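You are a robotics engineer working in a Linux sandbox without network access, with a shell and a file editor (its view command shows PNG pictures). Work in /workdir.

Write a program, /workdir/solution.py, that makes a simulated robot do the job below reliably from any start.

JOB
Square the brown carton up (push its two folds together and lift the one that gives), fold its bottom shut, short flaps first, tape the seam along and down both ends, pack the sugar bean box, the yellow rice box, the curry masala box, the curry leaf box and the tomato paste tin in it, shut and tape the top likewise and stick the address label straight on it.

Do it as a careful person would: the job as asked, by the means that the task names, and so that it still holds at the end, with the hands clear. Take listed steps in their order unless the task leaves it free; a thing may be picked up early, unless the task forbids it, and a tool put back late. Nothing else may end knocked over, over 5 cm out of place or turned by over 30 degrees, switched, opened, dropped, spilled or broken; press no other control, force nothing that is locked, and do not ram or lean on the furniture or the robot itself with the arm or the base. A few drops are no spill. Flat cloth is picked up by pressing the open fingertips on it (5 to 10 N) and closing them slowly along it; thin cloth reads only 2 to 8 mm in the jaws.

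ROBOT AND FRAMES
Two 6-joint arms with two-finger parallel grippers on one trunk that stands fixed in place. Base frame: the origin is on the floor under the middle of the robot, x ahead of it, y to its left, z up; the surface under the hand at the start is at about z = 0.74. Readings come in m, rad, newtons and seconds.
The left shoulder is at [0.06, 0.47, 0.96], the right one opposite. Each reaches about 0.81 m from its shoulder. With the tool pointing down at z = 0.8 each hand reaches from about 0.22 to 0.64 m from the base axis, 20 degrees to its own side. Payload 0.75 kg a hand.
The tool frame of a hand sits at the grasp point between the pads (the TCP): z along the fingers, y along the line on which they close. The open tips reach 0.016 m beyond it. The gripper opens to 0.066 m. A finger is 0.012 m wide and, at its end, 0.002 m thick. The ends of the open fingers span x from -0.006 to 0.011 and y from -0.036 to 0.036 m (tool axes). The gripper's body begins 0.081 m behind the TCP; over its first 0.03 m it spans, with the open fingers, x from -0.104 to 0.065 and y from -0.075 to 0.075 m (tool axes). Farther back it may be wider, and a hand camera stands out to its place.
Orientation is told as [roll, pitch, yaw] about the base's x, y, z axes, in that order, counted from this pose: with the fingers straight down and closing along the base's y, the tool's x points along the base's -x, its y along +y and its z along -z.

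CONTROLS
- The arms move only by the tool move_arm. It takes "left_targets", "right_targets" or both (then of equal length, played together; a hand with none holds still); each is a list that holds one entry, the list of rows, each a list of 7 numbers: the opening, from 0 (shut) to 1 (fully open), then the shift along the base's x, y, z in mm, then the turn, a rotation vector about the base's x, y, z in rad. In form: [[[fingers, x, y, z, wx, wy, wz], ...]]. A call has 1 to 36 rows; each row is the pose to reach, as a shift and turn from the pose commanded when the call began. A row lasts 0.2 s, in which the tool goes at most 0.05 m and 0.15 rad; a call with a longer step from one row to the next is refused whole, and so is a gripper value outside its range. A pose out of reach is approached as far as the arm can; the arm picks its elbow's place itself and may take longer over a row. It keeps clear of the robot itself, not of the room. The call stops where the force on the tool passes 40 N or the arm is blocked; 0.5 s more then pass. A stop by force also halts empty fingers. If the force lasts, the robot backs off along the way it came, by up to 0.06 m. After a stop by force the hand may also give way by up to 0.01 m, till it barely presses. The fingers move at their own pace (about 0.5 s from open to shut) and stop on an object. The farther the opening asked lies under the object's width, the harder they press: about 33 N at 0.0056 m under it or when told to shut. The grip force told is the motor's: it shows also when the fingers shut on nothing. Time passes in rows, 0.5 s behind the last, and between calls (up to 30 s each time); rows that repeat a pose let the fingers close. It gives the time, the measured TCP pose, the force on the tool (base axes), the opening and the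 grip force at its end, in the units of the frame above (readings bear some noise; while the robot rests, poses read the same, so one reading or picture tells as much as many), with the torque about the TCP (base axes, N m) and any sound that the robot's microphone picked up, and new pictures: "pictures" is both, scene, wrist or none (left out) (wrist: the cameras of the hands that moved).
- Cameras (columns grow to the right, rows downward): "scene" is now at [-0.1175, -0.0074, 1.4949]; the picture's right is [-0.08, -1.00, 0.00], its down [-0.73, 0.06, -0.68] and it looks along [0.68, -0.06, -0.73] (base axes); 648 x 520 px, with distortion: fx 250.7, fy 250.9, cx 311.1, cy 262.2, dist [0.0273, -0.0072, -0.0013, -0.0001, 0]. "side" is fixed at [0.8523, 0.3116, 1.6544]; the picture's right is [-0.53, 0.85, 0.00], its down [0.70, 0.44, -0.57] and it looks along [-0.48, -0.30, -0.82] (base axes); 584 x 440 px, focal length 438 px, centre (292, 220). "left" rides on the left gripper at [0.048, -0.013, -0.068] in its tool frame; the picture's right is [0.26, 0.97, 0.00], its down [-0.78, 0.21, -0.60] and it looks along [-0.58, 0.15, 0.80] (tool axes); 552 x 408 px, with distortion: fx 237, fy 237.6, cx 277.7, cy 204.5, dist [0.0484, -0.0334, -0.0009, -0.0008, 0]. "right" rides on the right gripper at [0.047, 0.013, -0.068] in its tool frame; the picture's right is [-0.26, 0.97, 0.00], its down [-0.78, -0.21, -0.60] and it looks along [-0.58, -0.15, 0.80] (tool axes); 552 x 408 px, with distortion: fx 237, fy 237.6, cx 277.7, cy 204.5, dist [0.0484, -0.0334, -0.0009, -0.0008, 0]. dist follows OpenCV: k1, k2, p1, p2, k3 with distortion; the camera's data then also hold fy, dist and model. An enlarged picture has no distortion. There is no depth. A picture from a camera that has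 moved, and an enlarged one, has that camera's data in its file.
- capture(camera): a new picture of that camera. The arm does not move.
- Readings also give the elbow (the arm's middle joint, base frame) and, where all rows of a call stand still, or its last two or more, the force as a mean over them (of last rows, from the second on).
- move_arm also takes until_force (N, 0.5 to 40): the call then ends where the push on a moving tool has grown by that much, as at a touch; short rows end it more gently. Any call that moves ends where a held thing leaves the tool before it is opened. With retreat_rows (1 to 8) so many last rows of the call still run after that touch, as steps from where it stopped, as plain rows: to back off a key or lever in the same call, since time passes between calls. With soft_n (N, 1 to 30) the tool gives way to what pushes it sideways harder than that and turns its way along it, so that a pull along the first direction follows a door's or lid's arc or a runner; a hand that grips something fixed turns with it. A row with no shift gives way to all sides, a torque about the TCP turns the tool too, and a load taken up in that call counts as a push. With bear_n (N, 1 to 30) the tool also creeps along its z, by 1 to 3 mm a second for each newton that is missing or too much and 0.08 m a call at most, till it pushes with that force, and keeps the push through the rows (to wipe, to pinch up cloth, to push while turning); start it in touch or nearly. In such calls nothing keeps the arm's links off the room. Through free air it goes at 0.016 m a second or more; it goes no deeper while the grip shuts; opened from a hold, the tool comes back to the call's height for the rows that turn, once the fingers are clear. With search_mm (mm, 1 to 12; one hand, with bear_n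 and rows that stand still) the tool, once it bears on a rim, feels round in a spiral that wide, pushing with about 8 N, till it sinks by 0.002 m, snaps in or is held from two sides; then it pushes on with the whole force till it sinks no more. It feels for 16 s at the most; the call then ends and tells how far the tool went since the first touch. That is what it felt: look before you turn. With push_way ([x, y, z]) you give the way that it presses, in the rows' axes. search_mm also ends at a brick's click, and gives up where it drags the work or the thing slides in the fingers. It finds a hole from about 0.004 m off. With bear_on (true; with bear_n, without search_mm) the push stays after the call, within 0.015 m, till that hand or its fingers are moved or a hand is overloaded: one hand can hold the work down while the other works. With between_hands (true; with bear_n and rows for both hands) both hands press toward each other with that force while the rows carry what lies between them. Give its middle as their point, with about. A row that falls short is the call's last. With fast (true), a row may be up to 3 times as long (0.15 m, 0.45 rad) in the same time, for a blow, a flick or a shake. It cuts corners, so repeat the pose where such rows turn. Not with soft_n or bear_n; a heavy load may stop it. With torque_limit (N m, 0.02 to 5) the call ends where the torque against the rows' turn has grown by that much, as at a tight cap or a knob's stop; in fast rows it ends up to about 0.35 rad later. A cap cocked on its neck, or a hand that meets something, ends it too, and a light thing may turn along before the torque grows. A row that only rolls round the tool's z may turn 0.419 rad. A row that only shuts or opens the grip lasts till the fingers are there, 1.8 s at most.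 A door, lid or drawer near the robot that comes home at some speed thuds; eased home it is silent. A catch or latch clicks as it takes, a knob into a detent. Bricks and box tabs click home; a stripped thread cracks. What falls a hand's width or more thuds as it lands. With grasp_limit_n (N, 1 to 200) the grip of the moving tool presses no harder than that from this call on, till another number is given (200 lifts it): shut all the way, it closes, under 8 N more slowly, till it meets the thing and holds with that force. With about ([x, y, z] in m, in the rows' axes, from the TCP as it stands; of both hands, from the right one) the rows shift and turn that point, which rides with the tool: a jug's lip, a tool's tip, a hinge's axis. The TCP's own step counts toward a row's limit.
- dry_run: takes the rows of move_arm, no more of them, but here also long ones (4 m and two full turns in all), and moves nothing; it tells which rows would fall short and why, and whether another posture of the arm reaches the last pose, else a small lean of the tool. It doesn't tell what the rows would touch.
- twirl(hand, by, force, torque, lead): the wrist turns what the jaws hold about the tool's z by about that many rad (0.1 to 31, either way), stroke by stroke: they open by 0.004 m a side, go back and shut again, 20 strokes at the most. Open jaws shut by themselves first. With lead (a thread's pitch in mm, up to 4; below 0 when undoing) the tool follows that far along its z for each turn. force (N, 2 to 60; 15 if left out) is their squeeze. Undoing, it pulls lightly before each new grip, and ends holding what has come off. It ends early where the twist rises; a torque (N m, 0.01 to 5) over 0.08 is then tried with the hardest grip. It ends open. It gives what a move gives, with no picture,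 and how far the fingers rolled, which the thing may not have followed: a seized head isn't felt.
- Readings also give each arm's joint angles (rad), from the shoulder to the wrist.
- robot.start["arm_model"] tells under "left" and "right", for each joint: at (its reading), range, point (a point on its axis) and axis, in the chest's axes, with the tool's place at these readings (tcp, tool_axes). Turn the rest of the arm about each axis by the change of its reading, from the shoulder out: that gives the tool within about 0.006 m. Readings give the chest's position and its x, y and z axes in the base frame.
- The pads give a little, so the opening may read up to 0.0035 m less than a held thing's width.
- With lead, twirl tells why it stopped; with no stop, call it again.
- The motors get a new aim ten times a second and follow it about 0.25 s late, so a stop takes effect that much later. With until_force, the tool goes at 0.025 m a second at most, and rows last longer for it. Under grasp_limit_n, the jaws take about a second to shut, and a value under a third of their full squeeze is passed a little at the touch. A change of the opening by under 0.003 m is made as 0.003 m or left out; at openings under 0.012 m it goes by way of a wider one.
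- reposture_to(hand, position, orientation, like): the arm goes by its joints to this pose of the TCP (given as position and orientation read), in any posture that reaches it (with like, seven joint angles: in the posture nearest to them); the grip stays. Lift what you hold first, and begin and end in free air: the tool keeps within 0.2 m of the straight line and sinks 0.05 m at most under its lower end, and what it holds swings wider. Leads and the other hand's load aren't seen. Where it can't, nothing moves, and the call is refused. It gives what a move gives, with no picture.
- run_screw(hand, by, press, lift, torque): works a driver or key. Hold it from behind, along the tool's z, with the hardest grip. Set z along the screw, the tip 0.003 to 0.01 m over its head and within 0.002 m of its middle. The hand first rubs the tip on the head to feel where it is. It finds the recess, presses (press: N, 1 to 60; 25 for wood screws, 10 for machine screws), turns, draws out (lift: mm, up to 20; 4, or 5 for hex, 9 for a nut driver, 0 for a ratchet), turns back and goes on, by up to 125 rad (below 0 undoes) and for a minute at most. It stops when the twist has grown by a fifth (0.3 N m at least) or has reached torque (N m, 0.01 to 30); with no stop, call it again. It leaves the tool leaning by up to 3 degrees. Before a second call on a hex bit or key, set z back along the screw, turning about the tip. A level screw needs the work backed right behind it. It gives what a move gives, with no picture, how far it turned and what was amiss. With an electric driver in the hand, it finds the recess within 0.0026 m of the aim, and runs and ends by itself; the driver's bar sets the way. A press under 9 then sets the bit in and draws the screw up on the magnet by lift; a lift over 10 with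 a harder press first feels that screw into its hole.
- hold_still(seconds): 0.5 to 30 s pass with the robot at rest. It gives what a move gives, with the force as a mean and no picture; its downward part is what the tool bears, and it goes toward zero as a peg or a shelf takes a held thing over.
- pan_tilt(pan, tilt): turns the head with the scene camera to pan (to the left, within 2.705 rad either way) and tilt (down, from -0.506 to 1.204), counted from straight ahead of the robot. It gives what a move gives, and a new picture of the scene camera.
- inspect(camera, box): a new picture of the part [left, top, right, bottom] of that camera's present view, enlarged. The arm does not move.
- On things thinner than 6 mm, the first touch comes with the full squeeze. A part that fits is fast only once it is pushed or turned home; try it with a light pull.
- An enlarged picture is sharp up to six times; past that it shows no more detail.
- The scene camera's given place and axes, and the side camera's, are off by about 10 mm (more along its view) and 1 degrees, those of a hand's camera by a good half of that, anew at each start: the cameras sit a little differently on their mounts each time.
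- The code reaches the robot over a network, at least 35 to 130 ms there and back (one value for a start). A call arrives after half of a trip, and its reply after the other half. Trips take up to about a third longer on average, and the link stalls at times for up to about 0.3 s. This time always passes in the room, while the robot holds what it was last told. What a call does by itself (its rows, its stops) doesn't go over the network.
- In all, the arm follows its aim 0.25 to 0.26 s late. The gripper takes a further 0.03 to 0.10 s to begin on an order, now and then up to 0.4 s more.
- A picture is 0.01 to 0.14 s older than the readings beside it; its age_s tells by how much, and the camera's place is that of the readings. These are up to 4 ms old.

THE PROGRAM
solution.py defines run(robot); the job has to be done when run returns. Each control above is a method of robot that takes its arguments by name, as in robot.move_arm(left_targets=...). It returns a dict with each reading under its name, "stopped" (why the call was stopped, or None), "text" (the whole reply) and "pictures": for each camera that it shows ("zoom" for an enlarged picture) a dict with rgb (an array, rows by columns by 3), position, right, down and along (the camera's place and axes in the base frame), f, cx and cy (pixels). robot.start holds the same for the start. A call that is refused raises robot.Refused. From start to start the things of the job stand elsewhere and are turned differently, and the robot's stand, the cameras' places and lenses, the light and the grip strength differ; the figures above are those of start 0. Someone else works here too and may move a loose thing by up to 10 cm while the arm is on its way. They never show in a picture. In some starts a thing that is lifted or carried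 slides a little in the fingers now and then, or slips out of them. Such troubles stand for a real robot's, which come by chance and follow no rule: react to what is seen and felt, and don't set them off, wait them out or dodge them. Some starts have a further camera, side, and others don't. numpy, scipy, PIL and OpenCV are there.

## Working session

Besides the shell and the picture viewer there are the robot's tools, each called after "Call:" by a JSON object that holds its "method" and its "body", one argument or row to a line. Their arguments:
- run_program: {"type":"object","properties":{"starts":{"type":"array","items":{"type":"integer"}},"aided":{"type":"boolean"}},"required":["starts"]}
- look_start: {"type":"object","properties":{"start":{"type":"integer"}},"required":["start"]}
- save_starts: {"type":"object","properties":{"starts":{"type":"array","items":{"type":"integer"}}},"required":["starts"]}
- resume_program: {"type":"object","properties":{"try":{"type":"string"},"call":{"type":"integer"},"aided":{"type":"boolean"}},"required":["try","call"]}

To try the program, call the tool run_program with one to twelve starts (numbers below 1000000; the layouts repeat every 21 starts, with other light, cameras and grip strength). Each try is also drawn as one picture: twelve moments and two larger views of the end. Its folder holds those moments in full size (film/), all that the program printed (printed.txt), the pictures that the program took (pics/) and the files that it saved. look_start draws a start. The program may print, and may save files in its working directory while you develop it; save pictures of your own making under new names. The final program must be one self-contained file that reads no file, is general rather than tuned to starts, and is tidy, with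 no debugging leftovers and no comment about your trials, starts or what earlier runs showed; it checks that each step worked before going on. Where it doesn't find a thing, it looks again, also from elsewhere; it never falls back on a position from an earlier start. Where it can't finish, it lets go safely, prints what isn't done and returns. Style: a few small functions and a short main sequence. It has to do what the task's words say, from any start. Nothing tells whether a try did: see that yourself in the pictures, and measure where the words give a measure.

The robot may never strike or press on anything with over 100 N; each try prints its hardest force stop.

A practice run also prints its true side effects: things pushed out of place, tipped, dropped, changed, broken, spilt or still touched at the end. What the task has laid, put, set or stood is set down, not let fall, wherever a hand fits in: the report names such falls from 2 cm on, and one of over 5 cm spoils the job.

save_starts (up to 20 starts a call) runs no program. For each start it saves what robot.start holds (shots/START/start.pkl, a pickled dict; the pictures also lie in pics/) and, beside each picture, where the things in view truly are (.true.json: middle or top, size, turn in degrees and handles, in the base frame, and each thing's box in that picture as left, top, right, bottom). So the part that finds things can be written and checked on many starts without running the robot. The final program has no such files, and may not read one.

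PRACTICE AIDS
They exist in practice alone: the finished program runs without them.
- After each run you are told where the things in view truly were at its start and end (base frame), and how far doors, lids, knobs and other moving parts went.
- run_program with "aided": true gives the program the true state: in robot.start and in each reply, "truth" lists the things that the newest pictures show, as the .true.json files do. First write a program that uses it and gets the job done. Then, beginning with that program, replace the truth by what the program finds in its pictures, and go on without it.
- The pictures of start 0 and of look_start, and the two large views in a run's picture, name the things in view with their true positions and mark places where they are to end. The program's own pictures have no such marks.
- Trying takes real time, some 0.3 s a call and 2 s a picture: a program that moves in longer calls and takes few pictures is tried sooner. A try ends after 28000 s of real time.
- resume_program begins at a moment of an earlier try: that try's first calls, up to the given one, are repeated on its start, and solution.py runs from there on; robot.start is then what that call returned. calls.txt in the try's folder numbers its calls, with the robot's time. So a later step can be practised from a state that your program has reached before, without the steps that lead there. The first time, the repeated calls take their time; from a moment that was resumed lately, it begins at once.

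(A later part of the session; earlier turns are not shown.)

View /workdir/tmp/m.png

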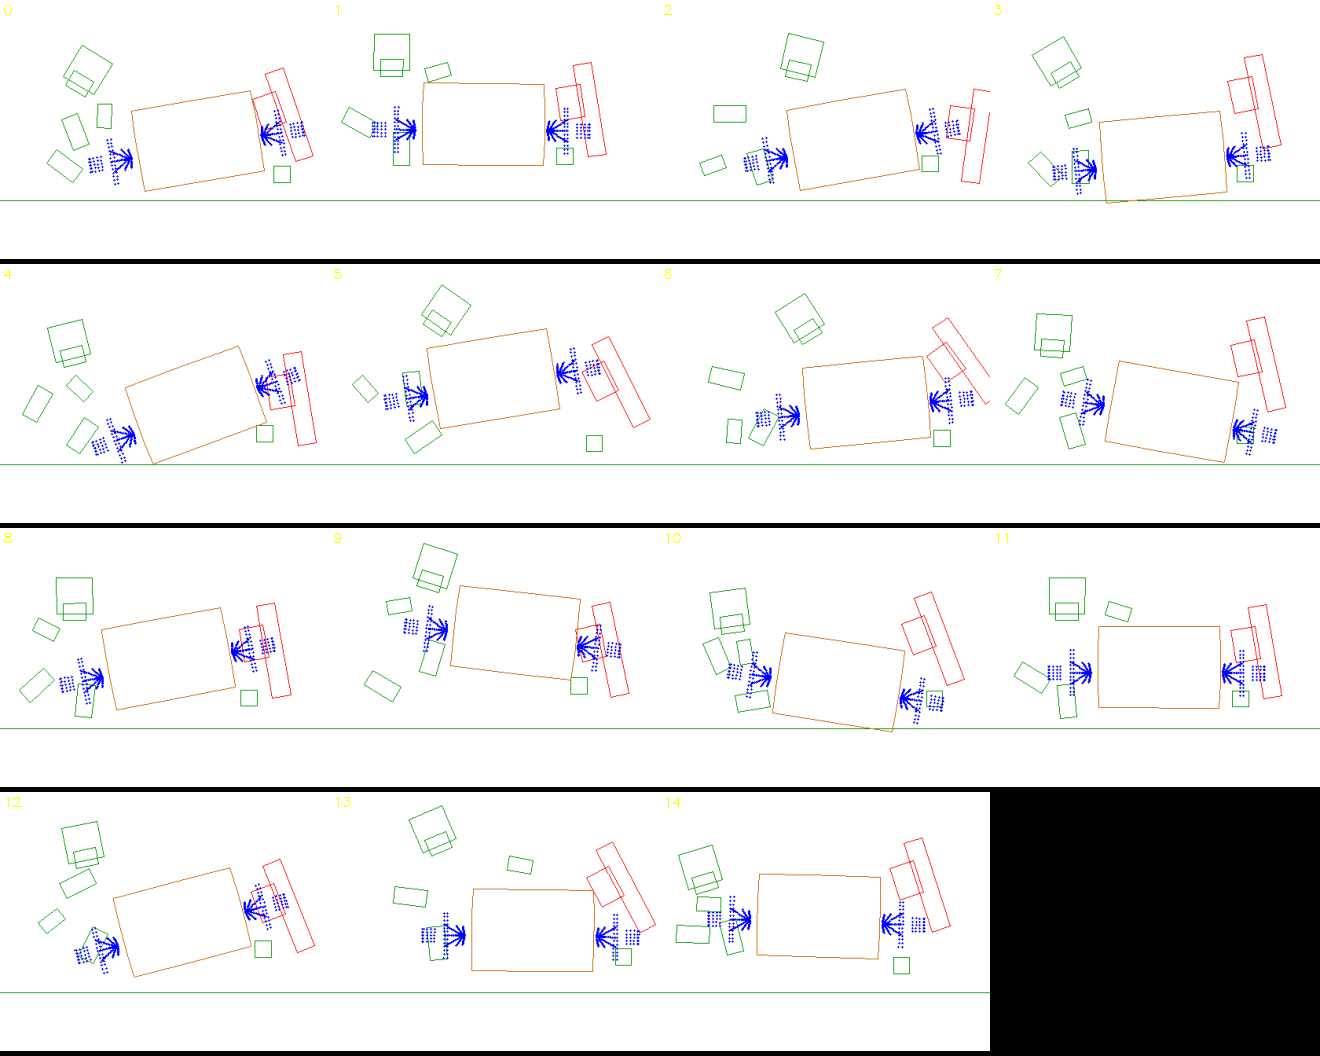

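```bash
cd /workdir; wc -l src/*.py; cat src/a_core.py
```

```text
  443 src/a_core.py
  344 src/b_vision.py
  187 src/c_eyes.py
  253 src/d_erect.py
  216 src/e_tape.py
   74 src/f_turn.py
  209 src/g_pack.py
  133 src/h_label.py
   28 src/i_main.py
   97 src/z_dbg.py
 1984 total
"""Erect a carton, tape its bottom, pack it, tape its top and label it."""
import contextlib
import copy
import itertools
import re

import cv2
import numpy as np
from scipy.spatial.transform import Rotation

X, Y, Z = np.eye(3)
TABLE = 0.74
DOWN = np.diag([-1.0, 1.0, -1.0])
TIP, JAWS = 0.0165, 0.066
ROW_TIME = 0.2
PARKED = np.array([0.33, -0.42, 1.05])
NO_LOAD = (0.0, np.zeros(3))
JOINT_LIMITS = np.array([[-3.05, 3.05], [-1.81, 1.22], [0.04, 3.10], [-3.05, 3.05], [-1.83, 2.19], [-3.05, 3.05]])
JOINT_STIFFNESS = np.array([250.0, 270.0, 250.0, 80.0, 120.0, 60.0])


class Failed(Exception):
    """A step of the job could not be done."""


# ---------------------------------------------------------------- geometry

def vec(*values):
    return np.array(values, float)


def norm(v):
    return float(np.linalg.norm(v))


def unit(v):
    return np.asarray(v, float) / np.linalg.norm(v)


def turn(rotation_vector):
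    return Rotation.from_rotvec(rotation_vector).as_matrix()


def rot(axis, degrees):
    return turn(unit(axis) * np.radians(degrees))


def rotvec(R):
    return Rotation.from_matrix(R).as_rotvec()


def tool(along, closing):
    """Tool axes with the fingers pointing along one direction and closing along another."""
    z = unit(along)
    y = unit(closing - np.dot(closing, z) * z)
    return np.column_stack([np.cross(y, z), y, z])


def facing(along, closing, side=Z):
    """Of the two tool postures for these directions, the one with the hand's wide side (its -x) towards the given side."""
    return min((tool(along, s * closing) for s in (1, -1)), key=lambda R: R[:, 0] @ side)


def by_tip(tip, R, x=0.005):
    """The tool pose that puts the fingertips at a point; x picks a place across their 12 mm."""
    return tip - R @ vec(x, 0, TIP), R


def between(a, b, share):
    return a[0] + share * (b[0] - a[0]), turn(share * rotvec(b[1] @ a[1].T)) @ a[1]


def apart(a, b, metres, radians):
    """The distance of two poses, counted in steps of the given size."""
    return max(norm(b[0] - a[0]) / metres, norm(rotvec(b[1] @ a[1].T)) / radians)


def heading(yaw):
    return vec(np.cos(yaw), np.sin(yaw), 0)


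def about_y(a):
    c, s = np.cos(a), np.sin(a)
    return np.array([[c, 0, s], [0, 1, 0], [-s, 0, c]])


def about_z(a):
    c, s = np.cos(a), np.sin(a)
    return np.array([[c, -s, 0], [s, c, 0], [0, 0, 1]])


def wrap(a, period=2 * np.pi):
    return (a + period / 2) % period - period / 2


# ---------------------------------------------------------------- arms

def chain(side, q):
    """Tool position and axes, and the points and axes of the six joints (side: 1 right, -1 left)."""
    shoulder = vec(0.06, -0.47 * side, 0.96)
    upper = about_z(side * q[0]) @ about_y(q[1])
    elbow = shoulder + upper @ vec(0.0595, 0, 0.3)
    fore = upper @ about_y(q[2])
    wrist = elbow + 0.3 * fore[:, 2]
    hand = fore @ about_z(side * q[3]) @ about_y(q[4])
    points = np.array([shoulder, shoulder, elbow, wrist, wrist, wrist])
    axes = np.array([side * Z, upper[:, 1], upper[:, 1], side * fore[:, 2], hand[:, 1], side * hand[:, 2]])
    return wrist + 0.1998 * hand[:, 2], hand @ about_z(side * q[5]), points, axes


def joints_for(side, p, R, near=None):
    """Joint angles for a tool pose; of the two wrist postures, the one nearer to the given angles."""
    d = p - 0.1998 * R[:, 2] - vec(0.06, -0.47 * side, 0.96)
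    upper, offset = np.hypot(0.0595, 0.3), np.arctan2(0.0595, 0.3)
    waist = np.arctan2(d[1], d[0])
    bend = np.arccos(np.clip((d @ d - upper ** 2 - 0.09) / (0.6 * upper), -1, 1))
    lean = np.arctan2(np.hypot(d[0], d[1]), d[2]) - np.arctan2(0.3 * np.sin(bend), upper + 0.3 * np.cos(bend))
    M = (about_z(waist) @ about_y(lean + bend)).T @ R
    options = [vec(side * waist, lean - offset, bend + offset, side * np.arctan2(f * M[1, 2], f * M[0, 2]),
                   f * np.arccos(np.clip(M[2, 2], -1, 1)), side * np.arctan2(f * M[2, 1], -f * M[2, 0]))
               for f in (1, -1)]
    if near is None:
        return options[0]
    return min((near + wrap(q - near) for q in options), key=lambda q: norm(q - near))


class Arm:
    """One arm, with a model of how far its soft joints trail their command."""

    def __init__(self, name, side):
        self.name, self.side = name, side
        self.grip = 1.0
        self.offset = np.zeros(6)
        self.way = np.zeros(6)
        self.trim = np.zeros(6)
        self.load = NO_LOAD
        self.friction = vec(0.003, 0.018, 0.0075, 0.002, 0.003, 0.003)
        self.sag = vec(0, 0.0031, 0.0012, 0.012, 0.006, 0)
        self.doubt = [np.diag([(0.4 * f) ** 2, (0.3 * s) ** 2]) for f, s in zip(self.friction, self.sag)]

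    def read(self, reply):
        n = self.name
        self.read_p = vec(*reply[n + '_position'])
        self.read_R = Rotation.from_euler('xyz', reply[n + '_orientation']).as_matrix() @ DOWN
        coarse = np.delete(vec(*reply[n + '_joint angles']), 2)
        fine = joints_for(self.side, self.read_p, self.read_R, coarse)
        self.q = (fine if np.abs(fine - coarse).max() < 0.008 else coarse) + self.offset
        self.p, self.R = chain(self.side, self.q)[:2]
        self.force = vec(*reply[n + '_contact_force'])
        self.width = reply[n + '_gripper_width']

    def rezero(self, offset):
        change, self.offset = offset - self.offset, offset
        self.q = self.q + change
        self.p, self.R = chain(self.side, self.q)[:2]
        self.aim_at(self.aim_q + change)

    def outward(self, at):
        """The level direction from the shoulder to a point."""
        return unit((at - vec(0.06, -0.47 * self.side, 0)) * [1, 1, 0])

    def margin(self, q):
        """How far (rad) a posture is from joint limits and from a stretched elbow."""
        q = q - self.offset
        return min((q - JOINT_LIMITS[:, 0]).min(), (JOINT_LIMITS[:, 1] - q).min(), q[2] - 0.35)

    def follow(self, poses, q):
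        """Joint angles along straight lines through the poses from posture q, and the margin of that way."""
        way, worst = [], self.margin(q)
        for pose in poses:
            start = chain(self.side, q)[:2]
            count = int(apart(start, pose, 0.03, 0.12)) + 1
            for t in np.arange(1, count + 1) / count:
                last, q = q, joints_for(self.side, *between(start, pose, t), q)
                worst = min(worst, self.margin(q), max(0.6 - np.abs(q - last).max(), 0.03))
            way.append(q)
        return way, worst

    def posture(self, poses, allowed=lambda q: True):
        """The wrist posture at the first pose from which all the poses are best reached, and its margin."""
        q = joints_for(self.side, *poses[0])
        options = [q, wrap(q * [1, 1, 1, 1, -1, 1] + [0, 0, 0, np.pi, 0, np.pi])]
        margins = [self.follow(poses, q)[1] if allowed(q) else -1 for q in options]
        best = int(np.argmax([min(m, 0.3) - 0.01 * np.abs(q[[3, 5]]).sum() for m, q in zip(margins, options)]))
        return options[best], margins[best]

    def terms(self, q, way):
        """Per joint: friction term, own weight's torque, and the give under what the hand carries."""
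        p, R, points, axes = chain(self.side, q)

        def torque(weight, at):
            return np.einsum('ij,ij->i', axes, np.cross(at - points, weight * Z))

        own = (torque(3.9, points[2]) * [1, 1, 0, 0, 0, 0]
               + torque(9.8, (points[2] + points[3]) / 2) * [1, 1, 1, 0, 0, 0] + torque(8.8, p - 0.12 * R[:, 2]))
        carried = torque(self.load[0], p + R @ self.load[1])
        drag = way * vec(1, 0.62 + 0.06 * abs(own[1] + carried[1]), 1, 1, 1, 1)
        return drag, own, carried / JOINT_STIFFNESS

    def lead(self, q, way):
        """How far the command has to lie beyond the joint angles wanted."""
        drag, own, give = self.terms(q, way)
        return self.friction * drag + self.sag * own + give

    def command(self, q, way):
        return chain(self.side, q - self.offset + self.lead(q, way) + self.trim)[:2]

    def observed_lead(self):
        return joints_for(self.side, *self.sent, self.q) + self.offset - self.q

    def learn(self, moved):
        """Refine the joint model after a move through free air."""
        miss = self.observed_lead() - self.lead(self.q, self.way)
        drag, own, _ = self.terms(self.q, self.way)
        for i in np.flatnonzero(moved & (np.abs(miss) < 0.025)):
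            h = vec(drag[i], own[i])
            gain = self.doubt[i] @ h / (h @ self.doubt[i] @ h + 0.003 ** 2)
            self.friction[i] += gain[0] * miss[i]
            self.sag[i] += gain[1] * miss[i]
            self.doubt[i] = self.doubt[i] - np.outer(gain, h @ self.doubt[i])

    def aim_at(self, q):
        self.aim_q = q
        self.aim_p, self.aim_R = chain(self.side, q)[:2]

    def lag(self, way):
        """How far the arm is held back in a direction; it presses with about 1.2 N for each millimetre."""
        return (self.aim_p - self.p) @ way

    def holds(self, thickness):
        return self.grip == 0 and abs(self.width - thickness) < min(0.6 * thickness, 0.008)

    def resume_from_reading(self):
        """After a stop the command is not told; take it from where the arm rests."""
        self.way, self.trim = np.zeros(6), np.zeros(6)
        self.aim_at(self.q)
        self.sent = self.command(self.q, self.way)


def lay_rows(paths, speed, spin):
    """Cut each arm's waypoints (position, axes, grip; None keeps a value) into rows of joint angles and grip."""
    now = {a: (a.aim_p, a.aim_R, a.grip, a.aim_q) for a in paths}
    rows = {a: [] for a in paths}
    for k in range(max(map(len, paths.values()))):
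        goal, count = {}, 1.0
        for a, path in paths.items():
            given = tuple(path[min(k, len(path) - 1)]) + (None, None)
            goal[a] = tuple(old if new is None else new for new, old in zip(given[:3], now[a]))
            count = max(count, apart(now[a], goal[a], speed * ROW_TIME, spin * ROW_TIME))
        count = int(np.ceil(count - 1e-6))
        for a in paths:
            q = now[a][3]
            for t in np.arange(1, count + 1) / count:
                q = joints_for(a.side, *between(now[a], goal[a], t), q)
                rows[a].append((q, goal[a][2]))
            now[a] = (*goal[a], q)
    return rows


def next_call(rows):
    """The commands of one call, in steps that the robot accepts: (poses, their row, how many rows are done by then)."""
    now, steps = {a: a.sent for a in rows[0]}, []
    for k, row in enumerate(rows):
        goal = {a: a.command(q, way) for a, (q, _, way) in row.items()}
        count = int(max(apart(now[a], goal[a], 0.049, 0.148) for a in row)) + 1
        steps += [({a: between(now[a], goal[a], n / count) for a in row}, row, k + n // count) for n in range(1, count + 1)]
        now = goal
    return steps[:int(np.ceil(len(steps) / np.ceil(len(steps) / 36)))]


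class Rig:
    """The robot: both arms and the cameras."""

    def __init__(self, robot):
        self.robot = robot
        self.left, self.right = Arm('left', -1), Arm('right', 1)
        self.arms = (self.left, self.right)
        self.sounds = ''
        self.note(robot.start)
        for arm in self.arms:
            arm.resume_from_reading()

    def note(self, reply):
        if 'left_position' in reply:
            for arm in self.arms:
                arm.read(reply)
        self.sounds += ' '.join(re.findall(r'heard: .*', reply['text']))
        return reply

    def call(self, name, **arguments):
        return self.note(getattr(self.robot, name)(**arguments))

    def assume(self, arm, q):
        """Go to a posture through free air, by an absolute pose, so that the command is known exactly."""
        try:
            self.reposture(arm, q)
        except self.robot.Refused:
            raised = joints_for(arm.side, PARKED * [1, arm.side, 1], DOWN)[:3]
            for goal in (np.r_[raised, arm.aim_q[3:]], np.r_[raised, q[3:]], q):
                self.sweep(arm, goal)

    def reposture(self, arm, q):
        arm.way, arm.trim = np.zeros(6), np.zeros(6)
        p, R = arm.command(q, arm.way)
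        self.call('reposture_to', hand=arm.name, position=p.tolist(), like=np.insert(q, 2, 0).tolist(),
                  orientation=Rotation.from_matrix(R @ DOWN).as_euler('xyz').tolist())
        arm.sent = (p, R)
        arm.aim_at(q)

    def park(self, *arms):
        for arm in arms or self.arms:
            if not self.parked(arm):
                self.assume(arm, joints_for(arm.side, PARKED * [1, arm.side, 1], DOWN))

    def parked(self, arm):
        return apart((arm.aim_p, arm.aim_R), (PARKED * [1, arm.side, 1], DOWN), 0.001, 0.01) < 1

    def play(self, rows, **options):
        """Send each arm's rows of (joint angles, grip, friction way); go on after a row that falls a little short."""
        rows = [dict(zip(rows, row)) for row in zip(*rows.values())]
        while rows:
            steps = next_call(rows)
            targets = {a.name + '_targets': [[[float(row[a][1]), *(1000 * (poses[a][0] - a.sent[0])).tolist(),
                                               *rotvec(poses[a][1] @ a.sent[1].T).tolist()] for poses, row, _ in steps]]
                       for a in rows[0]}
            reply = self.call('move_arm', **targets, **options)
            short = re.findall(r'(left|right) hand out of reach.*?row (\d+).*?short by ([\d.]+) m', reply['text'])
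            poses, row, done = steps[min((int(n) for _, n, _ in short), default=len(steps)) - 1]
            for a, (q, a.grip, a.way) in row.items():
                a.sent = a.command(a.q, a.way) if any(name == a.name for name, _, _ in short) else poses[a]
                a.aim_at(joints_for(a.side, *chain(a.side, q)[:2], a.q))
            if reply['stopped'] or any(float(metres) > 0.035 for _, _, metres in short):
                for a in row:
                    a.resume_from_reading()
                raise Failed(reply['stopped'] or 'a pose was out of reach')
            rows = rows[max(done, 1) if short else done:]

    def move(self, paths, speed=0.2, spin=0.7, hold=0, free=False, **options):
        """Move the arms through their waypoints together; free says that they touch nothing at the end."""
        rows, travel = {}, {}
        for arm, laid in lay_rows(paths, speed, spin).items():
            q0, way, run = arm.aim_q, arm.way, np.zeros(6)
            rows[arm] = []
            for q, grip in laid + laid[-1:] * hold:
                step = q - q0
                run = np.where(step * run < 0, step, run + step)
                q0, way = q, np.clip(way + step / 0.0015, -1, 1)
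                rows[arm].append((q, grip, way))
            travel[arm] = np.abs(run) > 0.03
            if free:
                arm.trim = np.zeros(6)
        self.play(rows, **options)
        if free:
            for arm in paths:
                arm.learn(travel[arm])

    def sweep(self, arm, q):
        """Go straight by the joints, which may take the wrist through its stretched posture."""
        change = q - arm.aim_q
        count = int(np.abs(change * [2, 2, 2, 1, 1, 1]).max() / 0.1) + 1
        arm.trim = np.zeros(6)
        self.play({arm: [(q - k / count * change, arm.grip, np.sign(change)) for k in reversed(range(count))]})
        if norm(arm.q - q) > 0.3:
            raise Failed(f'the {arm.name} arm did not reach its posture')

    def go(self, arm, p=None, R=None, grip=None, **options):
        self.move({arm: [(p, R, grip)]}, **options)

    def shift(self, arm, d, **options):
        self.go(arm, arm.aim_p + d, **options)

    def glide(self, arm, p, R, like=None):
        """Through free air: straight where the wrist allows it, else by the joints."""
        (q,), margin = arm.follow([(p, R)], arm.aim_q)
        if margin > 0.05 and (like is None or norm(q - like) < 0.1):
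            self.go(arm, p, R, speed=0.25, free=True)
        else:
            self.assume(arm, arm.posture([(p, R)])[0] if like is None else like)

    def reach(self, arm, poses, grip=None, height=1.08):
        """Travel above everything to the first of the poses, in a posture that suits them all."""
        p, R = poses[0]
        above = vec(p[0], p[1], max(height, p[2]))
        q, margin = arm.posture(poses)
        if margin < 0:
            raise Failed(f'the {arm.name} hand cannot reach {np.round(p, 2)}')
        if arm.aim_p[2] < height - 0.01:
            self.glide(arm, vec(arm.aim_p[0], arm.aim_p[1], height), arm.aim_R)
        if grip is not None and grip != arm.grip:
            self.go(arm, grip=grip)
        high = joints_for(arm.side, above, R, q)
        self.glide(arm, above, R, high if arm.margin(high) > 0.05 else None)
        self.glide(arm, p, R, q)

    def settle(self, *arms, within=0.0015, tries=2):
        """In free air, take out what is left of the joints' lag."""
        for _ in range(tries):
            rows = {}
            for a in arms:
                if norm(a.aim_p - a.p) > within or norm(rotvec(a.aim_R @ a.R.T)) > 8 * within:
                    error = a.aim_q - a.q
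                    way = np.where(np.abs(error) > 0.0015, np.sign(error), a.way)
                    seen = a.observed_lead() - a.lead(a.q, a.way)
                    a.trim = np.where(way * a.way > 0, seen, 0.3 * seen).clip(-0.03, 0.03)
                    rows[a] = [(a.aim_q, a.grip, way)] * 2
            if rows:
                self.play(rows)

    def pinch(self, ways, thickness):
        """Bring the open fingers along their ways, shut them, and check that they hold something so thick."""
        self.move(ways, speed=0.06, free=True)
        self.settle(*ways)
        if any(norm(arm.aim_p - arm.p) > 0.012 for arm in ways):
            raise Failed('the fingers did not get to what they were to grip')
        self.move({arm: [(None, None, 0)] for arm in ways}, hold=4)
        self.show('pinch', *ways)  #D
        if not all(arm.holds(thickness) for arm in ways):
            raise Failed('the fingers missed what they were to grip')

    def withdraw(self, *arms):
        """Let go, draw the hands back and up, and park them."""
        arms = [arm for arm in arms or self.arms if not self.parked(arm)]
        for arm in arms:
            self.go(arm, grip=min(arm.width / JAWS + 0.3, 1), hold=2, grasp_limit_n=200)
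            arm.load = NO_LOAD
        for arm in arms:
            for way in (-0.05 * arm.aim_R[:, 2], 0.05 * Z, 0.05 * Z, 0.05 * Z):
                if arm.aim_p[2] < 1.07 and arm.follow([(arm.aim_p + way, arm.aim_R)], arm.aim_q)[1] > 0.03:
                    with contextlib.suppress(Failed):
                        self.shift(arm, way, speed=0.08)
        for arm in arms:
            self.park(arm)

    def retry(self, step, *arms, tries=3):
        """Do a step; if it fails, withdraw the arms and begin it anew."""
        for left in reversed(range(tries)):
            try:
                return step()
            except (Failed, self.robot.Refused) as trouble:
                self.trouble(trouble)  #D
                if not left:
                    raise Failed(trouble) from None
                self.withdraw(*arms)
```

```bash
cd /workdir; cat src/b_vision.py src/c_eyes.py
```

```text
# ---------------------------------------------------------------- pictures

class View:
    """An undistorted picture and the pose of its camera."""

    def __init__(self, picture):
        self.f, self.centre = picture['f'], vec(picture['cx'], picture['cy'])
        self.position = vec(*picture['position'])
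        self.axes = np.column_stack([picture['right'], picture['down'], picture['along']])
        self.rgb = np.float32(picture['rgb'])
        self.size = vec(*self.rgb.shape[1::-1])
        if 'dist' in picture:
            cx, cy = self.centre - 0.5
            lens, ideal = (vec([self.f, 0, cx], [0, fy, cy], [0, 0, 1]) for fy in (picture.get('fy', self.f), self.f))
            self.rgb = cv2.undistort(self.rgb, lens, vec(*picture['dist']), None, ideal)

    def balance(self, white):
        """Hue, saturation and brightness, with the given colour as grey of brightness 1, and where the robot shows."""
        smooth = cv2.GaussianBlur(self.rgb, (0, 0), 0.8) / np.float32(white)
        self.hue, self.saturation, self.value = cv2.split(cv2.cvtColor(smooth, cv2.COLOR_RGB2HSV))
        on_stand = self.on_level(np.indices(self.value.shape[::-1]).T, STAND[-1, 2])[..., 0] < STAND[-1, 0] + 0.02
        self.robot = (self.saturation < 0.25) & (self.value < np.where(on_stand, 0.75, 0.47))
        return self

    def placed(self, position, axes):
        view = copy.copy(self)
        view.position, view.axes = position, axes
        return view

    def project(self, points):
        d = (points - self.position) @ self.axes
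        return self.centre + self.f * d[..., :2] / np.maximum(d[..., 2:], 0.01)

    def on_level(self, pixels, z):
        xy = (np.asarray(pixels, float) - self.centre) / self.f
        ray = xy @ self.axes[:, :2].T + self.axes[:, 2]
        return self.position + ray * (z - self.position[2]) / np.minimum(ray[..., 2:], -0.01)

    def scale(self, point):
        """Pixels to the metre at a point."""
        return self.f / max((point - self.position) @ self.axes[:, 2], 0.03)

    def shows(self, pixels, border=3):
        return ((pixels > border) & (pixels < self.size - border)).all(-1)

    def colour(self, hue, within, saturation, most=1.0, value=0.2):
        return ((np.abs(wrap(self.hue - hue, 360)) < within) & (self.saturation > saturation)
                & (self.saturation <= most) & (self.value > value))


def sample(image, pixels):
    grid = np.float32(pixels).reshape(-1, pixels.shape[-2], 2) - np.float32(0.5)
    values = cv2.remap(np.float32(image), grid[..., 0], grid[..., 1], cv2.INTER_LINEAR)
    return values.reshape(pixels.shape[:-1] + image.shape[2:])


def table_grid(step):
    x, y = np.meshgrid(np.arange(0.1, 0.76, step), np.arange(-0.7, 0.7, step), indexing='ij')
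    return np.stack([x, y, np.full_like(x, TABLE)], -1)


def table_colour(views):
    grid = table_grid(0.01)[20:52, 20:125].reshape(-1, 3)
    c = np.concatenate([sample(v.rgb, v.project(grid))[v.shows(v.project(grid))] for v in views]) + 1
    grey = c[np.ptp(c, axis=1) < 0.3 * c.max(1)]
    return np.median(grey[grey.max(1) >= np.percentile(grey.max(1), 30)], 0)


def morph(mask, operation, pixels):
    size = 2 * max(int(round(pixels / 2)), 1) + 1
    return cv2.morphologyEx(np.uint8(mask), operation, cv2.getStructuringElement(cv2.MORPH_ELLIPSE, (size, size)))


def blobs(mask):
    """Outlines of the mask's patches, the largest first."""
    found = cv2.findContours(np.uint8(mask), cv2.RETR_EXTERNAL, cv2.CHAIN_APPROX_NONE)[0]
    return sorted(found, key=cv2.contourArea, reverse=True)


def hull(pixels):
    return cv2.convexHull(np.float32(pixels).clip(-9999, 9999))[:, 0]


def painted(view, parts):
    mask = np.zeros(view.rgb.shape[:2], np.uint8)
    for part in parts:
        cv2.fillConvexPoly(mask, np.int32(16 * hull(view.project(part)) - 8), 1, shift=4)
    return mask


def outline(view, parts):
    """Points on the outline of a shape made of convex parts, as weights of its corners, and their outward normals."""
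    pixels = view.project(np.concatenate(parts))
    edges, first = [], 0
    for part in parts:
        ring = first + cv2.convexHull(np.float32(pixels[first:first + len(part)]), returnPoints=False).ravel()
        edges += zip(ring, np.roll(ring, -1))
        first += len(part)
    step = np.clip(np.ptp(pixels, axis=0).max() / 50, 1.5, 7)
    weights, normals = [], []
    for i, j in edges:
        d = pixels[j] - pixels[i]
        count = min(int(round(norm(d) / step)), 200)
        for t in (np.arange(count) + 0.5) / max(count, 1):
            weights.append(np.bincount([i, j], [1 - t, t], len(pixels)))
            normals.append(unit([d[1], -d[0]]))
    weights, normals = np.reshape(weights, (-1, len(pixels))), np.reshape(normals, (-1, 2))
    at = view.project(weights @ np.concatenate(parts))
    free = view.shows(at) & (sample(painted(view, parts), at + 3 * normals) < 0.1)
    return weights[free], normals[free]


def match(view, mask, parts, reach):
    """For points of the shape's outline, the nearest edge of the mask; also how many points are not hidden."""
    weights, normals = outline(view, parts)
    if len(weights) == 0:
        return weights, normals, normals, 0
    corners = np.concatenate(parts)
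    at = view.project(weights @ corners)
    span = max(int(reach * view.scale(corners.mean(0))), 3)
    steps = np.arange(-span, span + 1.0)
    line = at[:, None] + steps[:, None] * normals[:, None]
    inside = sample(mask, line) > 0.5
    hidden = (sample(morph(view.robot, cv2.MORPH_DILATE, 6), line) > 0) | ~view.shows(line)
    cost = np.where(inside[:, :-1] & ~inside[:, 1:] & ~hidden[:, 1:], np.abs(steps[:-1] + 0.5), np.inf)
    i = np.flatnonzero(np.isfinite(cost.min(1)))
    if len(i) == 0:
        return weights[i], normals[i], normals[i], np.sum(~hidden[:, span])
    edge = line[i, cost.argmin(1)[i]]
    near = np.arange(-2.5, 4)
    change = (np.diff(sample(view.rgb, edge[:, None] + near[:, None] * normals[i, None]), axis=1) ** 2).sum(2) + 1
    edge = edge + normals[i] * (change @ (near[:-1] + 0.5) / change.sum(1))[:, None]
    return weights[i], normals[i], edge, np.sum(~hidden[:, span])


def fit(views, masks, shape, guess, spread, reaches=(0.03, 0.015, 0.008, 0.004), place=None):
    """Numbers for which the shape's outline lies on the edges of the masks, and the share of it that does.

    With place, the numbers also set the cameras' poses."""
    x = guess = vec(*guess)
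    seen = place or (lambda _: views)

    def misses(x):
        corners = np.concatenate(shape(x))
        return np.concatenate([((v.project(weights @ corners) - edge) * normals).sum(1) / s
                               for v, s, (weights, normals, edge, _) in zip(seen(x), scales, matches)])

    for reach in reaches:
        scales = [v.scale(np.concatenate(shape(x)).mean(0)) for v in seen(x)]
        matches = [match(v, mask, shape(x), reach) for v, mask in zip(seen(x), masks)]
        for _ in range(4):
            miss = misses(x)
            slope = np.column_stack([(misses(x + 1e-3 * d) - miss) / 1e-3 for d in np.diag(spread)])
            weight = 1 / (1 + (miss / (reach / 4)) ** 2) / (reach / 2) ** 2
            x = x - spread * np.linalg.solve(slope.T * weight @ slope + np.eye(len(x)),
                                             slope.T * weight @ miss + (x - guess) / spread)
    return x, np.sum(np.abs(misses(x)) < reaches[-1] / 2) / max(sum(m[3] for m in matches), 30)


def agreement(view, mask, parts):
    """How much more of the mask lies just inside the shape's outline than just outside it."""
    model, scale, seen = painted(view, parts), view.scale(np.concatenate(parts).mean(0)), ~view.robot
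    cv2.drawContours(model, blobs(model), -1, 1, cv2.FILLED)
    inside, outside = ((morph(model, way, 0.04 * scale) != morph(model, way, 0.008 * scale)) & seen
                       for way in (cv2.MORPH_ERODE, cv2.MORPH_DILATE))
    return mask[inside].sum() / (inside.sum() + 1) - mask[outside].sum() / (outside.sum() + 1)


# ---------------------------------------------------------------- shapes

def block(xs, ys, zs):
    return vec(*[(x, y, z) for x in xs for y in ys for z in zs])


def drum(x, y, radius, zs):
    return vec(*[vec(x, y, z) + radius * heading(a) for a in np.arange(24) * np.pi / 12 for z in zs])


def lattice(*spans, step=0.013):
    return block(*[np.linspace(a, b, int((b - a) / step) + 2) for a, b in spans])


def on_table(parts, pose):
    """The parts of a shape at a pose (x, y, yaw) on the table."""
    return [part @ about_z(pose[2]).T + vec(pose[0], pose[1], TABLE) for part in parts]


def solid(size, pose, floor=0.0):
    return on_table([block((-size[0] / 2, size[0] / 2), (-size[1] / 2, size[1] / 2), (floor, floor + size[2]))], pose)[0]


def card_mask(view):
    return morph(view.colour(33, 11, 0.24, 0.58, 0.3), cv2.MORPH_CLOSE, view.f / 45)


STAND = block((-0.3, 0.17), (-0.7, 0.7), (0.6, 0.83))
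LENGTH, WIDTH, WALL, FLAP, CARD = 0.24, 0.17, 0.10, 0.085, 0.0035
LYING, STANDING, ON_END = np.column_stack([X, Z, -Y]), np.eye(3), np.column_stack([Z, Y, -X])
OPEN, SHUT = np.zeros(4), np.full(4, np.pi / 2)


def carton(pose, stance, walls=np.pi / 2, upper=OPEN, lower=OPEN):
    """The carton's twelve panels; the flaps' angles go round from the end that its yaw points to."""
    a, b = LENGTH / 2 * X, WIDTH / 2 * heading(walls)
    corners = [a - b, a + b, b - a, -a - b, a - b]
    parts = []
    for k, (p, q) in enumerate(zip(corners, corners[1:])):
        along, half = unit(q - p), norm(q - p) / 2
        out = vec(along[1], -along[0], 0)
        parts.append((p + q) / 2 + block((-half, half), (0, CARD), (-WALL / 2, WALL / 2)) @ [along, out, Z])
        for up, angle in ((Z, upper[k]), (-Z, lower[k])):
            c, s = np.cos(angle), np.sin(angle)
            flap = block((0.003 - half, half - 0.003), (0, CARD), (0, FLAP)) @ [along, c * out + s * up, c * up - s * out]
            parts.append((p + q) / 2 + up * (0.0512 if k % 2 else 0.048) + flap)
    parts = np.array(parts) @ stance.T
    return on_table(parts - parts[..., 2].min() * Z, pose)


def flat(x):
    return carton(x, LYING, np.radians(2))


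def tube(x):
    return carton(x, LYING, x[3])


def upturned(x):
    """Standing on its top flaps; x[3] is the angle of the short bottom flaps, x[4] that of the long ones."""
    return carton(x, STANDING, upper=x[[3, 4, 3, 4]])


def on_end(x):
    return carton(x, ON_END, upper=SHUT)


def opened(x):
    """Upright and open; x[3] and x[4] are the angles of the long top flaps."""
    return carton(x, STANDING, upper=vec(0, x[3], 0, x[4]), lower=SHUT)


def closing(x):
    """Upright; x[3] is the angle of the short top flaps, x[4] that of the long ones."""
    return carton(x, STANDING, upper=x[[3, 4, 3, 4]], lower=SHUT)


def find_flat(view):
    """Pose of the flat carton: the best place for its rectangle on a plan of the table."""
    grid = table_grid(0.005)
    plan = sample(card_mask(view), view.project(grid))
    x, y = np.meshgrid(*[np.arange(-52, 53) * 0.005] * 2, indexing='ij')
    best = (0,)
    for yaw in np.radians(np.arange(-180, 0, 3)):
        c, s = heading(yaw)[:2]
        cover = cv2.filter2D(plan, -1, np.float32((np.abs(c * x + s * y) < 0.206) & (np.abs(c * y - s * x) < 0.136)),
                             borderType=cv2.BORDER_CONSTANT)
        best = max(best, (cover.max(), *grid.reshape(-1, 3)[cover.argmax(), :2], yaw))
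    return vec(*best[1:])


class Thing:
    """A loose thing, known by its size and main colour."""

    def __init__(self, name, size, colour, bridge=0.026):
        self.name, self.size, self.colour, self.bridge = name, vec(*size), colour, bridge
        self.round = size[0] == size[1]

    def shape(self, pose, view, floor=0.0):
        """The coloured part: a whole box, or the side of a tin that faces the camera."""
        length, width, height = self.size
        if not self.round:
            return [solid(self.size, pose, floor)]
        to = view.position[:2] - pose[:2]
        angles = np.linspace(-0.95, 0.95, 9) * np.arccos(min(width / 2 / norm(to), 0.9))
        return on_table([vec(*[0.49 * width * heading(a) + (floor + z) * Z for a in pair for z in (0.003, height - 0.003)])
                         for pair in zip(angles, angles[1:])], (*pose[:2], np.arctan2(to[1], to[0])))

    def mask(self, view, at):
        scale = view.scale(at)
        return morph(morph(view.colour(*self.colour), cv2.MORPH_CLOSE, self.bridge * scale), cv2.MORPH_OPEN, 0.002 * scale)

    def track(self, view, pose, floor=0.0):
        """Its pose (x, y, yaw) if it lies about where it is expected, else None."""
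        mask, expected = self.mask(view, vec(*pose[:2], TABLE + floor)), painted(view, self.shape(pose, view, floor))
        if not self.round:
            patches = [cv2.fillConvexPoly(np.zeros_like(mask), np.int32(hull(blob)), 1) for blob in blobs(mask)[:12]]
            mask = max(patches, key=lambda patch: np.sum(patch & expected), default=mask)
        pose, support = fit([view], [mask], lambda x: self.shape(x, view, floor), pose, vec(0.02, 0.02, 0.3), (0.012, 0.008, 0.005))
        self.dbg = support  #D
        return pose if support > 0.45 else None

    def find(self, view, near, within, floor=0.0):
        """Pose of the patch of its colour that is most like it, or None."""
        near = vec(*near[:2], TABLE + floor + self.size[2] / 2)
        best = (0.6, None)
        for blob in blobs(self.mask(view, near))[:12]:
            ring = hull(blob + 0.5)
            middle = view.on_level((ring.min(0) + ring.max(0)) / 2, near[2])
            if not 0.1 < middle[0] < 0.76 or norm(middle - near) > within:
                continue
            for yaw in np.radians(np.arange(0, 10 if self.round else 180, 10)):
                model = hull(view.project(np.concatenate(self.shape(vec(*middle[:2], yaw), view, floor))))
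                shift = (ring.min(0) + ring.max(0) - model.min(0) - model.max(0)) / 2
                common = cv2.intersectConvexConvex(ring, model + shift)[0]
                score = common / (cv2.contourArea(ring) + cv2.contourArea(model) - common)
                if score > best[0]:
                    best = (score, vec(*view.on_level(view.project(middle) + shift, near[2])[:2], yaw))
        return None if best[1] is None else self.track(view, best[1], floor)


RED = (2, 11, 0.4)
SUGAR = Thing('sugar bean box', (0.11, 0.056, 0.042), RED)
RICE = Thing('yellow rice box', (0.11, 0.056, 0.042), (220, 28, 0.2))
MASALA = Thing('curry masala box', (0.085, 0.05, 0.03), (24, 11, 0.62))
LEAF = Thing('curry leaf box', (0.08, 0.046, 0.028), (110, 38, 0.22))
TIN = Thing('tomato paste tin', (0.054, 0.054, 0.038), RED, bridge=0.012)
GOODS = (SUGAR, RICE, MASALA, LEAF, TIN)
HANDLE = Thing('tape gun', (0.128, 0.019, 0.03), RED, bridge=0)
GUN_LEVEL = 0.029
GUN_RED = [block((-0.064, 0.064), (-0.0093, 0.0093), (-0.0147, 0.0147)), drum(0.124, 0.027, 0.0372, (0.024,))]
LABEL = Thing('address label', (0.114, 0.076, 0.001), (0, 181, -1, 0.25, 1.3), bridge=0.012)
FEEDER_TOP = 0.0745


def track_gun(view, pose):
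    """Pose of the lying tape gun near a guess, and the share of its red parts' outline that is found."""
    parts = [part + GUN_LEVEL * Z for part in GUN_RED]
    return fit([view], [view.colour(*RED)], lambda x: on_table(parts, x), pose, vec(0.02, 0.02, 0.2), (0.02, 0.01, 0.005, 0.004))


def find_gun(view, near):
    """Pose of the lying tape gun, from its handle and the hub of its roll, or None."""
    handle = HANDLE.find(view, near, 0.35, GUN_LEVEL - 0.015)
    if handle is None:
        return None
    pose, support = max((track_gun(view, handle + vec(0, 0, about)) for about in (0, np.pi)), key=lambda f: f[1])
    return vec(*pose[:2], wrap(pose[2])) if support > 0.5 else None


def find_label(view, near):
    """Pose of the label on its feeder, heading away from its free end, or None."""
    pose = LABEL.find(view, near, 0.3, FEEDER_TOP)
    return None if pose is None else vec(*pose[:2], wrap(pose[2], np.pi))


# ---------------------------------------------------------------- looking

SPOT = vec(0.362, -0.045, TABLE)
PLACES = [vec(x, y, TABLE) for y in (0.36, 0.12, -0.36, -0.12) for x in (0.33, 0.56)]


class Eyes:
    """The cameras, with their true places as far as they are known."""

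    def __init__(self, rig):
        self.rig = rig
        self.whole = View(rig.robot.start['pictures']['scene'])
        self.white = {'scene': table_colour([self.whole])}
        self.fix = {name: np.zeros(6) for name in ('scene', 'left', 'right')}
        self.mount = {}
        for arm in rig.arms:
            view = View(rig.robot.start['pictures'][arm.name])
            self.mount[arm.name] = (arm.read_R.T @ (view.position - arm.read_p), arm.read_R.T @ view.axes)

    def on_head(self, view, fix):
        return view.placed(view.position + fix[:3], turn(fix[3:]) @ view.axes)

    def on_hand(self, view, name, p, R, fix):
        position, axes = self.mount[name]
        return view.placed(p + R @ (position + fix[:3]), R @ turn(fix[3:]) @ axes)

    def scene(self, at=SPOT, half=0.3):
        """The scene camera's view, enlarged to so many metres either side of a point."""
        whole = self.on_head(self.whole, self.fix['scene'])
        middle, reach = whole.project(at), half * whole.scale(at) * whole.size / whole.size[0]
        box = np.r_[np.maximum(middle - reach, 0), np.minimum(middle + reach, whole.size)]
        view = View(self.rig.call('inspect', camera='scene', box=[int(b) for b in box])['pictures']['zoom'])
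        return self.on_head(view, self.fix['scene']).balance(self.white['scene'])

    def hand(self, arm):
        view = View(self.rig.call('capture', camera=arm.name)['pictures'][arm.name])
        view = self.on_hand(view, arm.name, arm.p, arm.R, self.fix[arm.name])
        return view.balance(self.white[arm.name]) if arm.name in self.white else view

    def aimed(self, arm, target, along, distance, up):
        """The tool pose at which the hand's camera looks at a point."""
        position, axes = self.mount[arm.name]
        R = tool(along, -up) @ axes.T
        return target - distance * unit(along) - R @ position, R

    def glance(self, arm, at, distance, *ways):
        """A place as a hand sees it, looking along the way that suits its arm best."""
        postures = [joints_for(arm.side, *self.aimed(arm, at, way, distance, arm.outward(at))) for way in ways]
        self.rig.sweep(arm, max(postures, key=lambda q: min(arm.margin(q), 0.1)))
        view = self.hand(arm)
        self.rig.park(arm)
        return view

    def from_above(self, at):
        """A place as the nearer free hand sees it."""
        arm = min(self.rig.arms, key=lambda arm: (not self.rig.parked(arm), arm.side * (at[1] + 0.05)))
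        out = arm.outward(at)
        return self.glance(arm, at - 0.08 * out, 0.4, *(lean * out - Z for lean in (0.2, 0.5, 0.8, 1.1)))

    def seek(self, name, find, half, *stages):
        """What find(view, place) gives first, looking at each stage's places from the head and then from a hand."""
        for places in stages:
            for look, at in itertools.product((lambda at: self.scene(at, half), self.from_above), places):
                found = find(look(at), at)
                if found is not None:
                    return found
        raise Failed(f'the {name} was not found')


def survey(rig, eyes, arm, middle, dice, count=12):
    """Pictures of the flat carton from varied postures of one arm, each with its joint readings."""
    postures = []
    for _ in range(20000):
        along = heading(dice.uniform(0, 2 * np.pi)) * dice.uniform(0, 1.3) - Z
        p, R = eyes.aimed(arm, middle + vec(*dice.uniform(-0.05, 0.05, 2), 0), along, dice.uniform(0.27, 0.38), dice.randn(3))
        q = joints_for(arm.side, p, R)
        if len(postures) >= count / 2:
            q = wrap(q * [1, 1, 1, 1, -1, 1] + [0, 0, 0, np.pi, 0, np.pi])
        if arm.margin(q) > 0.15 and all(0.15 < at[0] < 0.52 and at[1] * arm.side < 0.15 and at[2] > 0.95
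                                        for at in (p, p - 0.2 * R[:, 2])):
            postures.append(q)
        if len(postures) == count:
            break
    shots = []
    while postures:
        q = postures.pop(int(np.argmin([norm(q - arm.q) for q in postures])))
        try:
            rig.reposture(arm, q)
        except rig.robot.Refused:
            continue
        shots.append((eyes.hand(arm), arm, arm.q - arm.offset))
    rig.park(arm)
    white = eyes.white.setdefault(arm.name, table_colour([view for view, _, _ in shots]))
    return [(view.balance(white), arm, q) for view, arm, q in shots]


def locate_flat(eyes, guess=None):
    """The flat carton's pose, and the view that shows it."""
    guess = find_flat(eyes.scene(half=0.5)) if guess is None else guess
    view = eyes.scene(vec(*guess[:2], TABLE), 0.3)
    return fit([view], [card_mask(view)], flat, guess, vec(0.03, 0.03, 0.1), (0.05, 0.03, 0.015, 0.008, 0.004))[0], view


def still_flat(eyes, pose):
    """Whether the flat carton still lies at a pose."""
    seen, view = locate_flat(eyes, pose)
    log('still flat', round(moved(pose, seen, 0.2), 4), round(agreement(view, card_mask(view), flat(seen)), 2))  #D
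    return moved(pose, seen, 0.2) < 0.005 and agreement(view, card_mask(view), flat(seen)) > 0.6


def moved(before, after, reach):
    """How far a thing that reaches so far from its middle has moved between two poses."""
    return norm(vec(*(after - before)[:2], reach * wrap(after[2] - before[2])))


def calibrate(rig, eyes):
    """Find the joints' and cameras' true zero from views of the flat carton."""
    dice = np.random.RandomState(0)
    for _ in range(3):
        pose, scene = locate_flat(eyes)
        shots = [shot for arm in rig.arms for shot in survey(rig, eyes, arm, vec(*pose[:2], TABLE), dice)]
        if not still_flat(eyes, pose):
            continue

        def place(x):
            fix = dict(zip(rig.arms, x[9:].reshape(2, 12)))
            return [eyes.on_head(scene, x[3:9])] + [
                eyes.on_hand(view, arm.name, *chain(arm.side, q + fix[arm][:6])[:2], fix[arm][6:]) for view, arm, q in shots]

        views = [scene] + [view for view, _, _ in shots]
        spread = np.r_[0.03, 0.03, 0.1, [0.012] * 3, [0.02] * 3, ([0.04] * 6 + [0.005] * 3 + [0.008] * 3) * 2]
        x, support = fit(views, [card_mask(v) for v in views], flat, np.r_[pose, np.zeros(30)],
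                         spread, (0.08, 0.05, 0.03, 0.015, 0.008, 0.004, 0.003), place)
        log('calibration', round(support, 2), len(shots), x[:3])  #D
        if support > 0.5:
            eyes.fix['scene'] = x[3:9]
            for arm, fix in zip(rig.arms, x[9:].reshape(2, 12)):
                arm.rezero(fix[:6])
                eyes.fix[arm.name] = fix[6:]
            return
    raise Failed('the flat carton was not seen well enough')


def fit_carton(view, shape, guesses):
    """The numbers of a shape of the carton that suit a view best, or None if it has another shape."""
    mask, best = card_mask(view), (0.66, None)
    for dyaw, dx, dy in itertools.product((0, 0.4, -0.4), (0, 0.07, -0.07), (0, 0.07, -0.07)):
        for guess in guesses:
            shift, spread = vec([dx, dy, dyaw, 0, 0], [0.03, 0.03, 0.15, 0.3, 0.3])[:, :len(guess)]
            x = fit([view], [mask], shape, guess + shift, spread, (0.06, 0.03, 0.015, 0.008, 0.004))[0]
            best = max(best, (agreement(view, mask, shape(x)), x), key=lambda b: b[0])
        if best[0] > 0.75:
            break
    dbg_fit(view, shape, x if best[1] is None else best[1], best[0], (dyaw, dx, dy))  #D
    return best[1]


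class Box:
    """Where the standing carton is: the middle of its rim, and its axes towards the near end (m) and the left side (w)."""

    def __init__(self, pose, height):
        self.pose, self.top = pose[:3], vec(*pose[:2], TABLE + height)
        self.m = heading(pose[2])
        self.w = np.cross(self.m, Z)

    def at(self, along, across=0.0, up=0.0):
        return self.top + along * self.m + across * self.w + up * Z


class Job:
    """The robot, and what it knows of the things of the job."""

    def __init__(self, robot):
        self.rig = Rig(robot)
        self.eyes = Eyes(self.rig)
        self.carton = self.bench = self.gun = None

    def see(self, shape, *angles, near=None):
        """Find the carton in a shape, trying each given set of its angles (degrees); gives the angles found."""
        near = self.carton[:3] if near is None else near
        guesses = [np.r_[near, np.radians(degrees)] for degrees in angles or [()]]
        self.carton = self.eyes.seek('carton in the expected shape', lambda view, _: fit_carton(view, shape, guesses), 0.3,
                                     [np.concatenate(shape(guesses[0])).mean(0)])
        self.rig.ang()  #D
        return np.degrees(self.carton[3:])
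```

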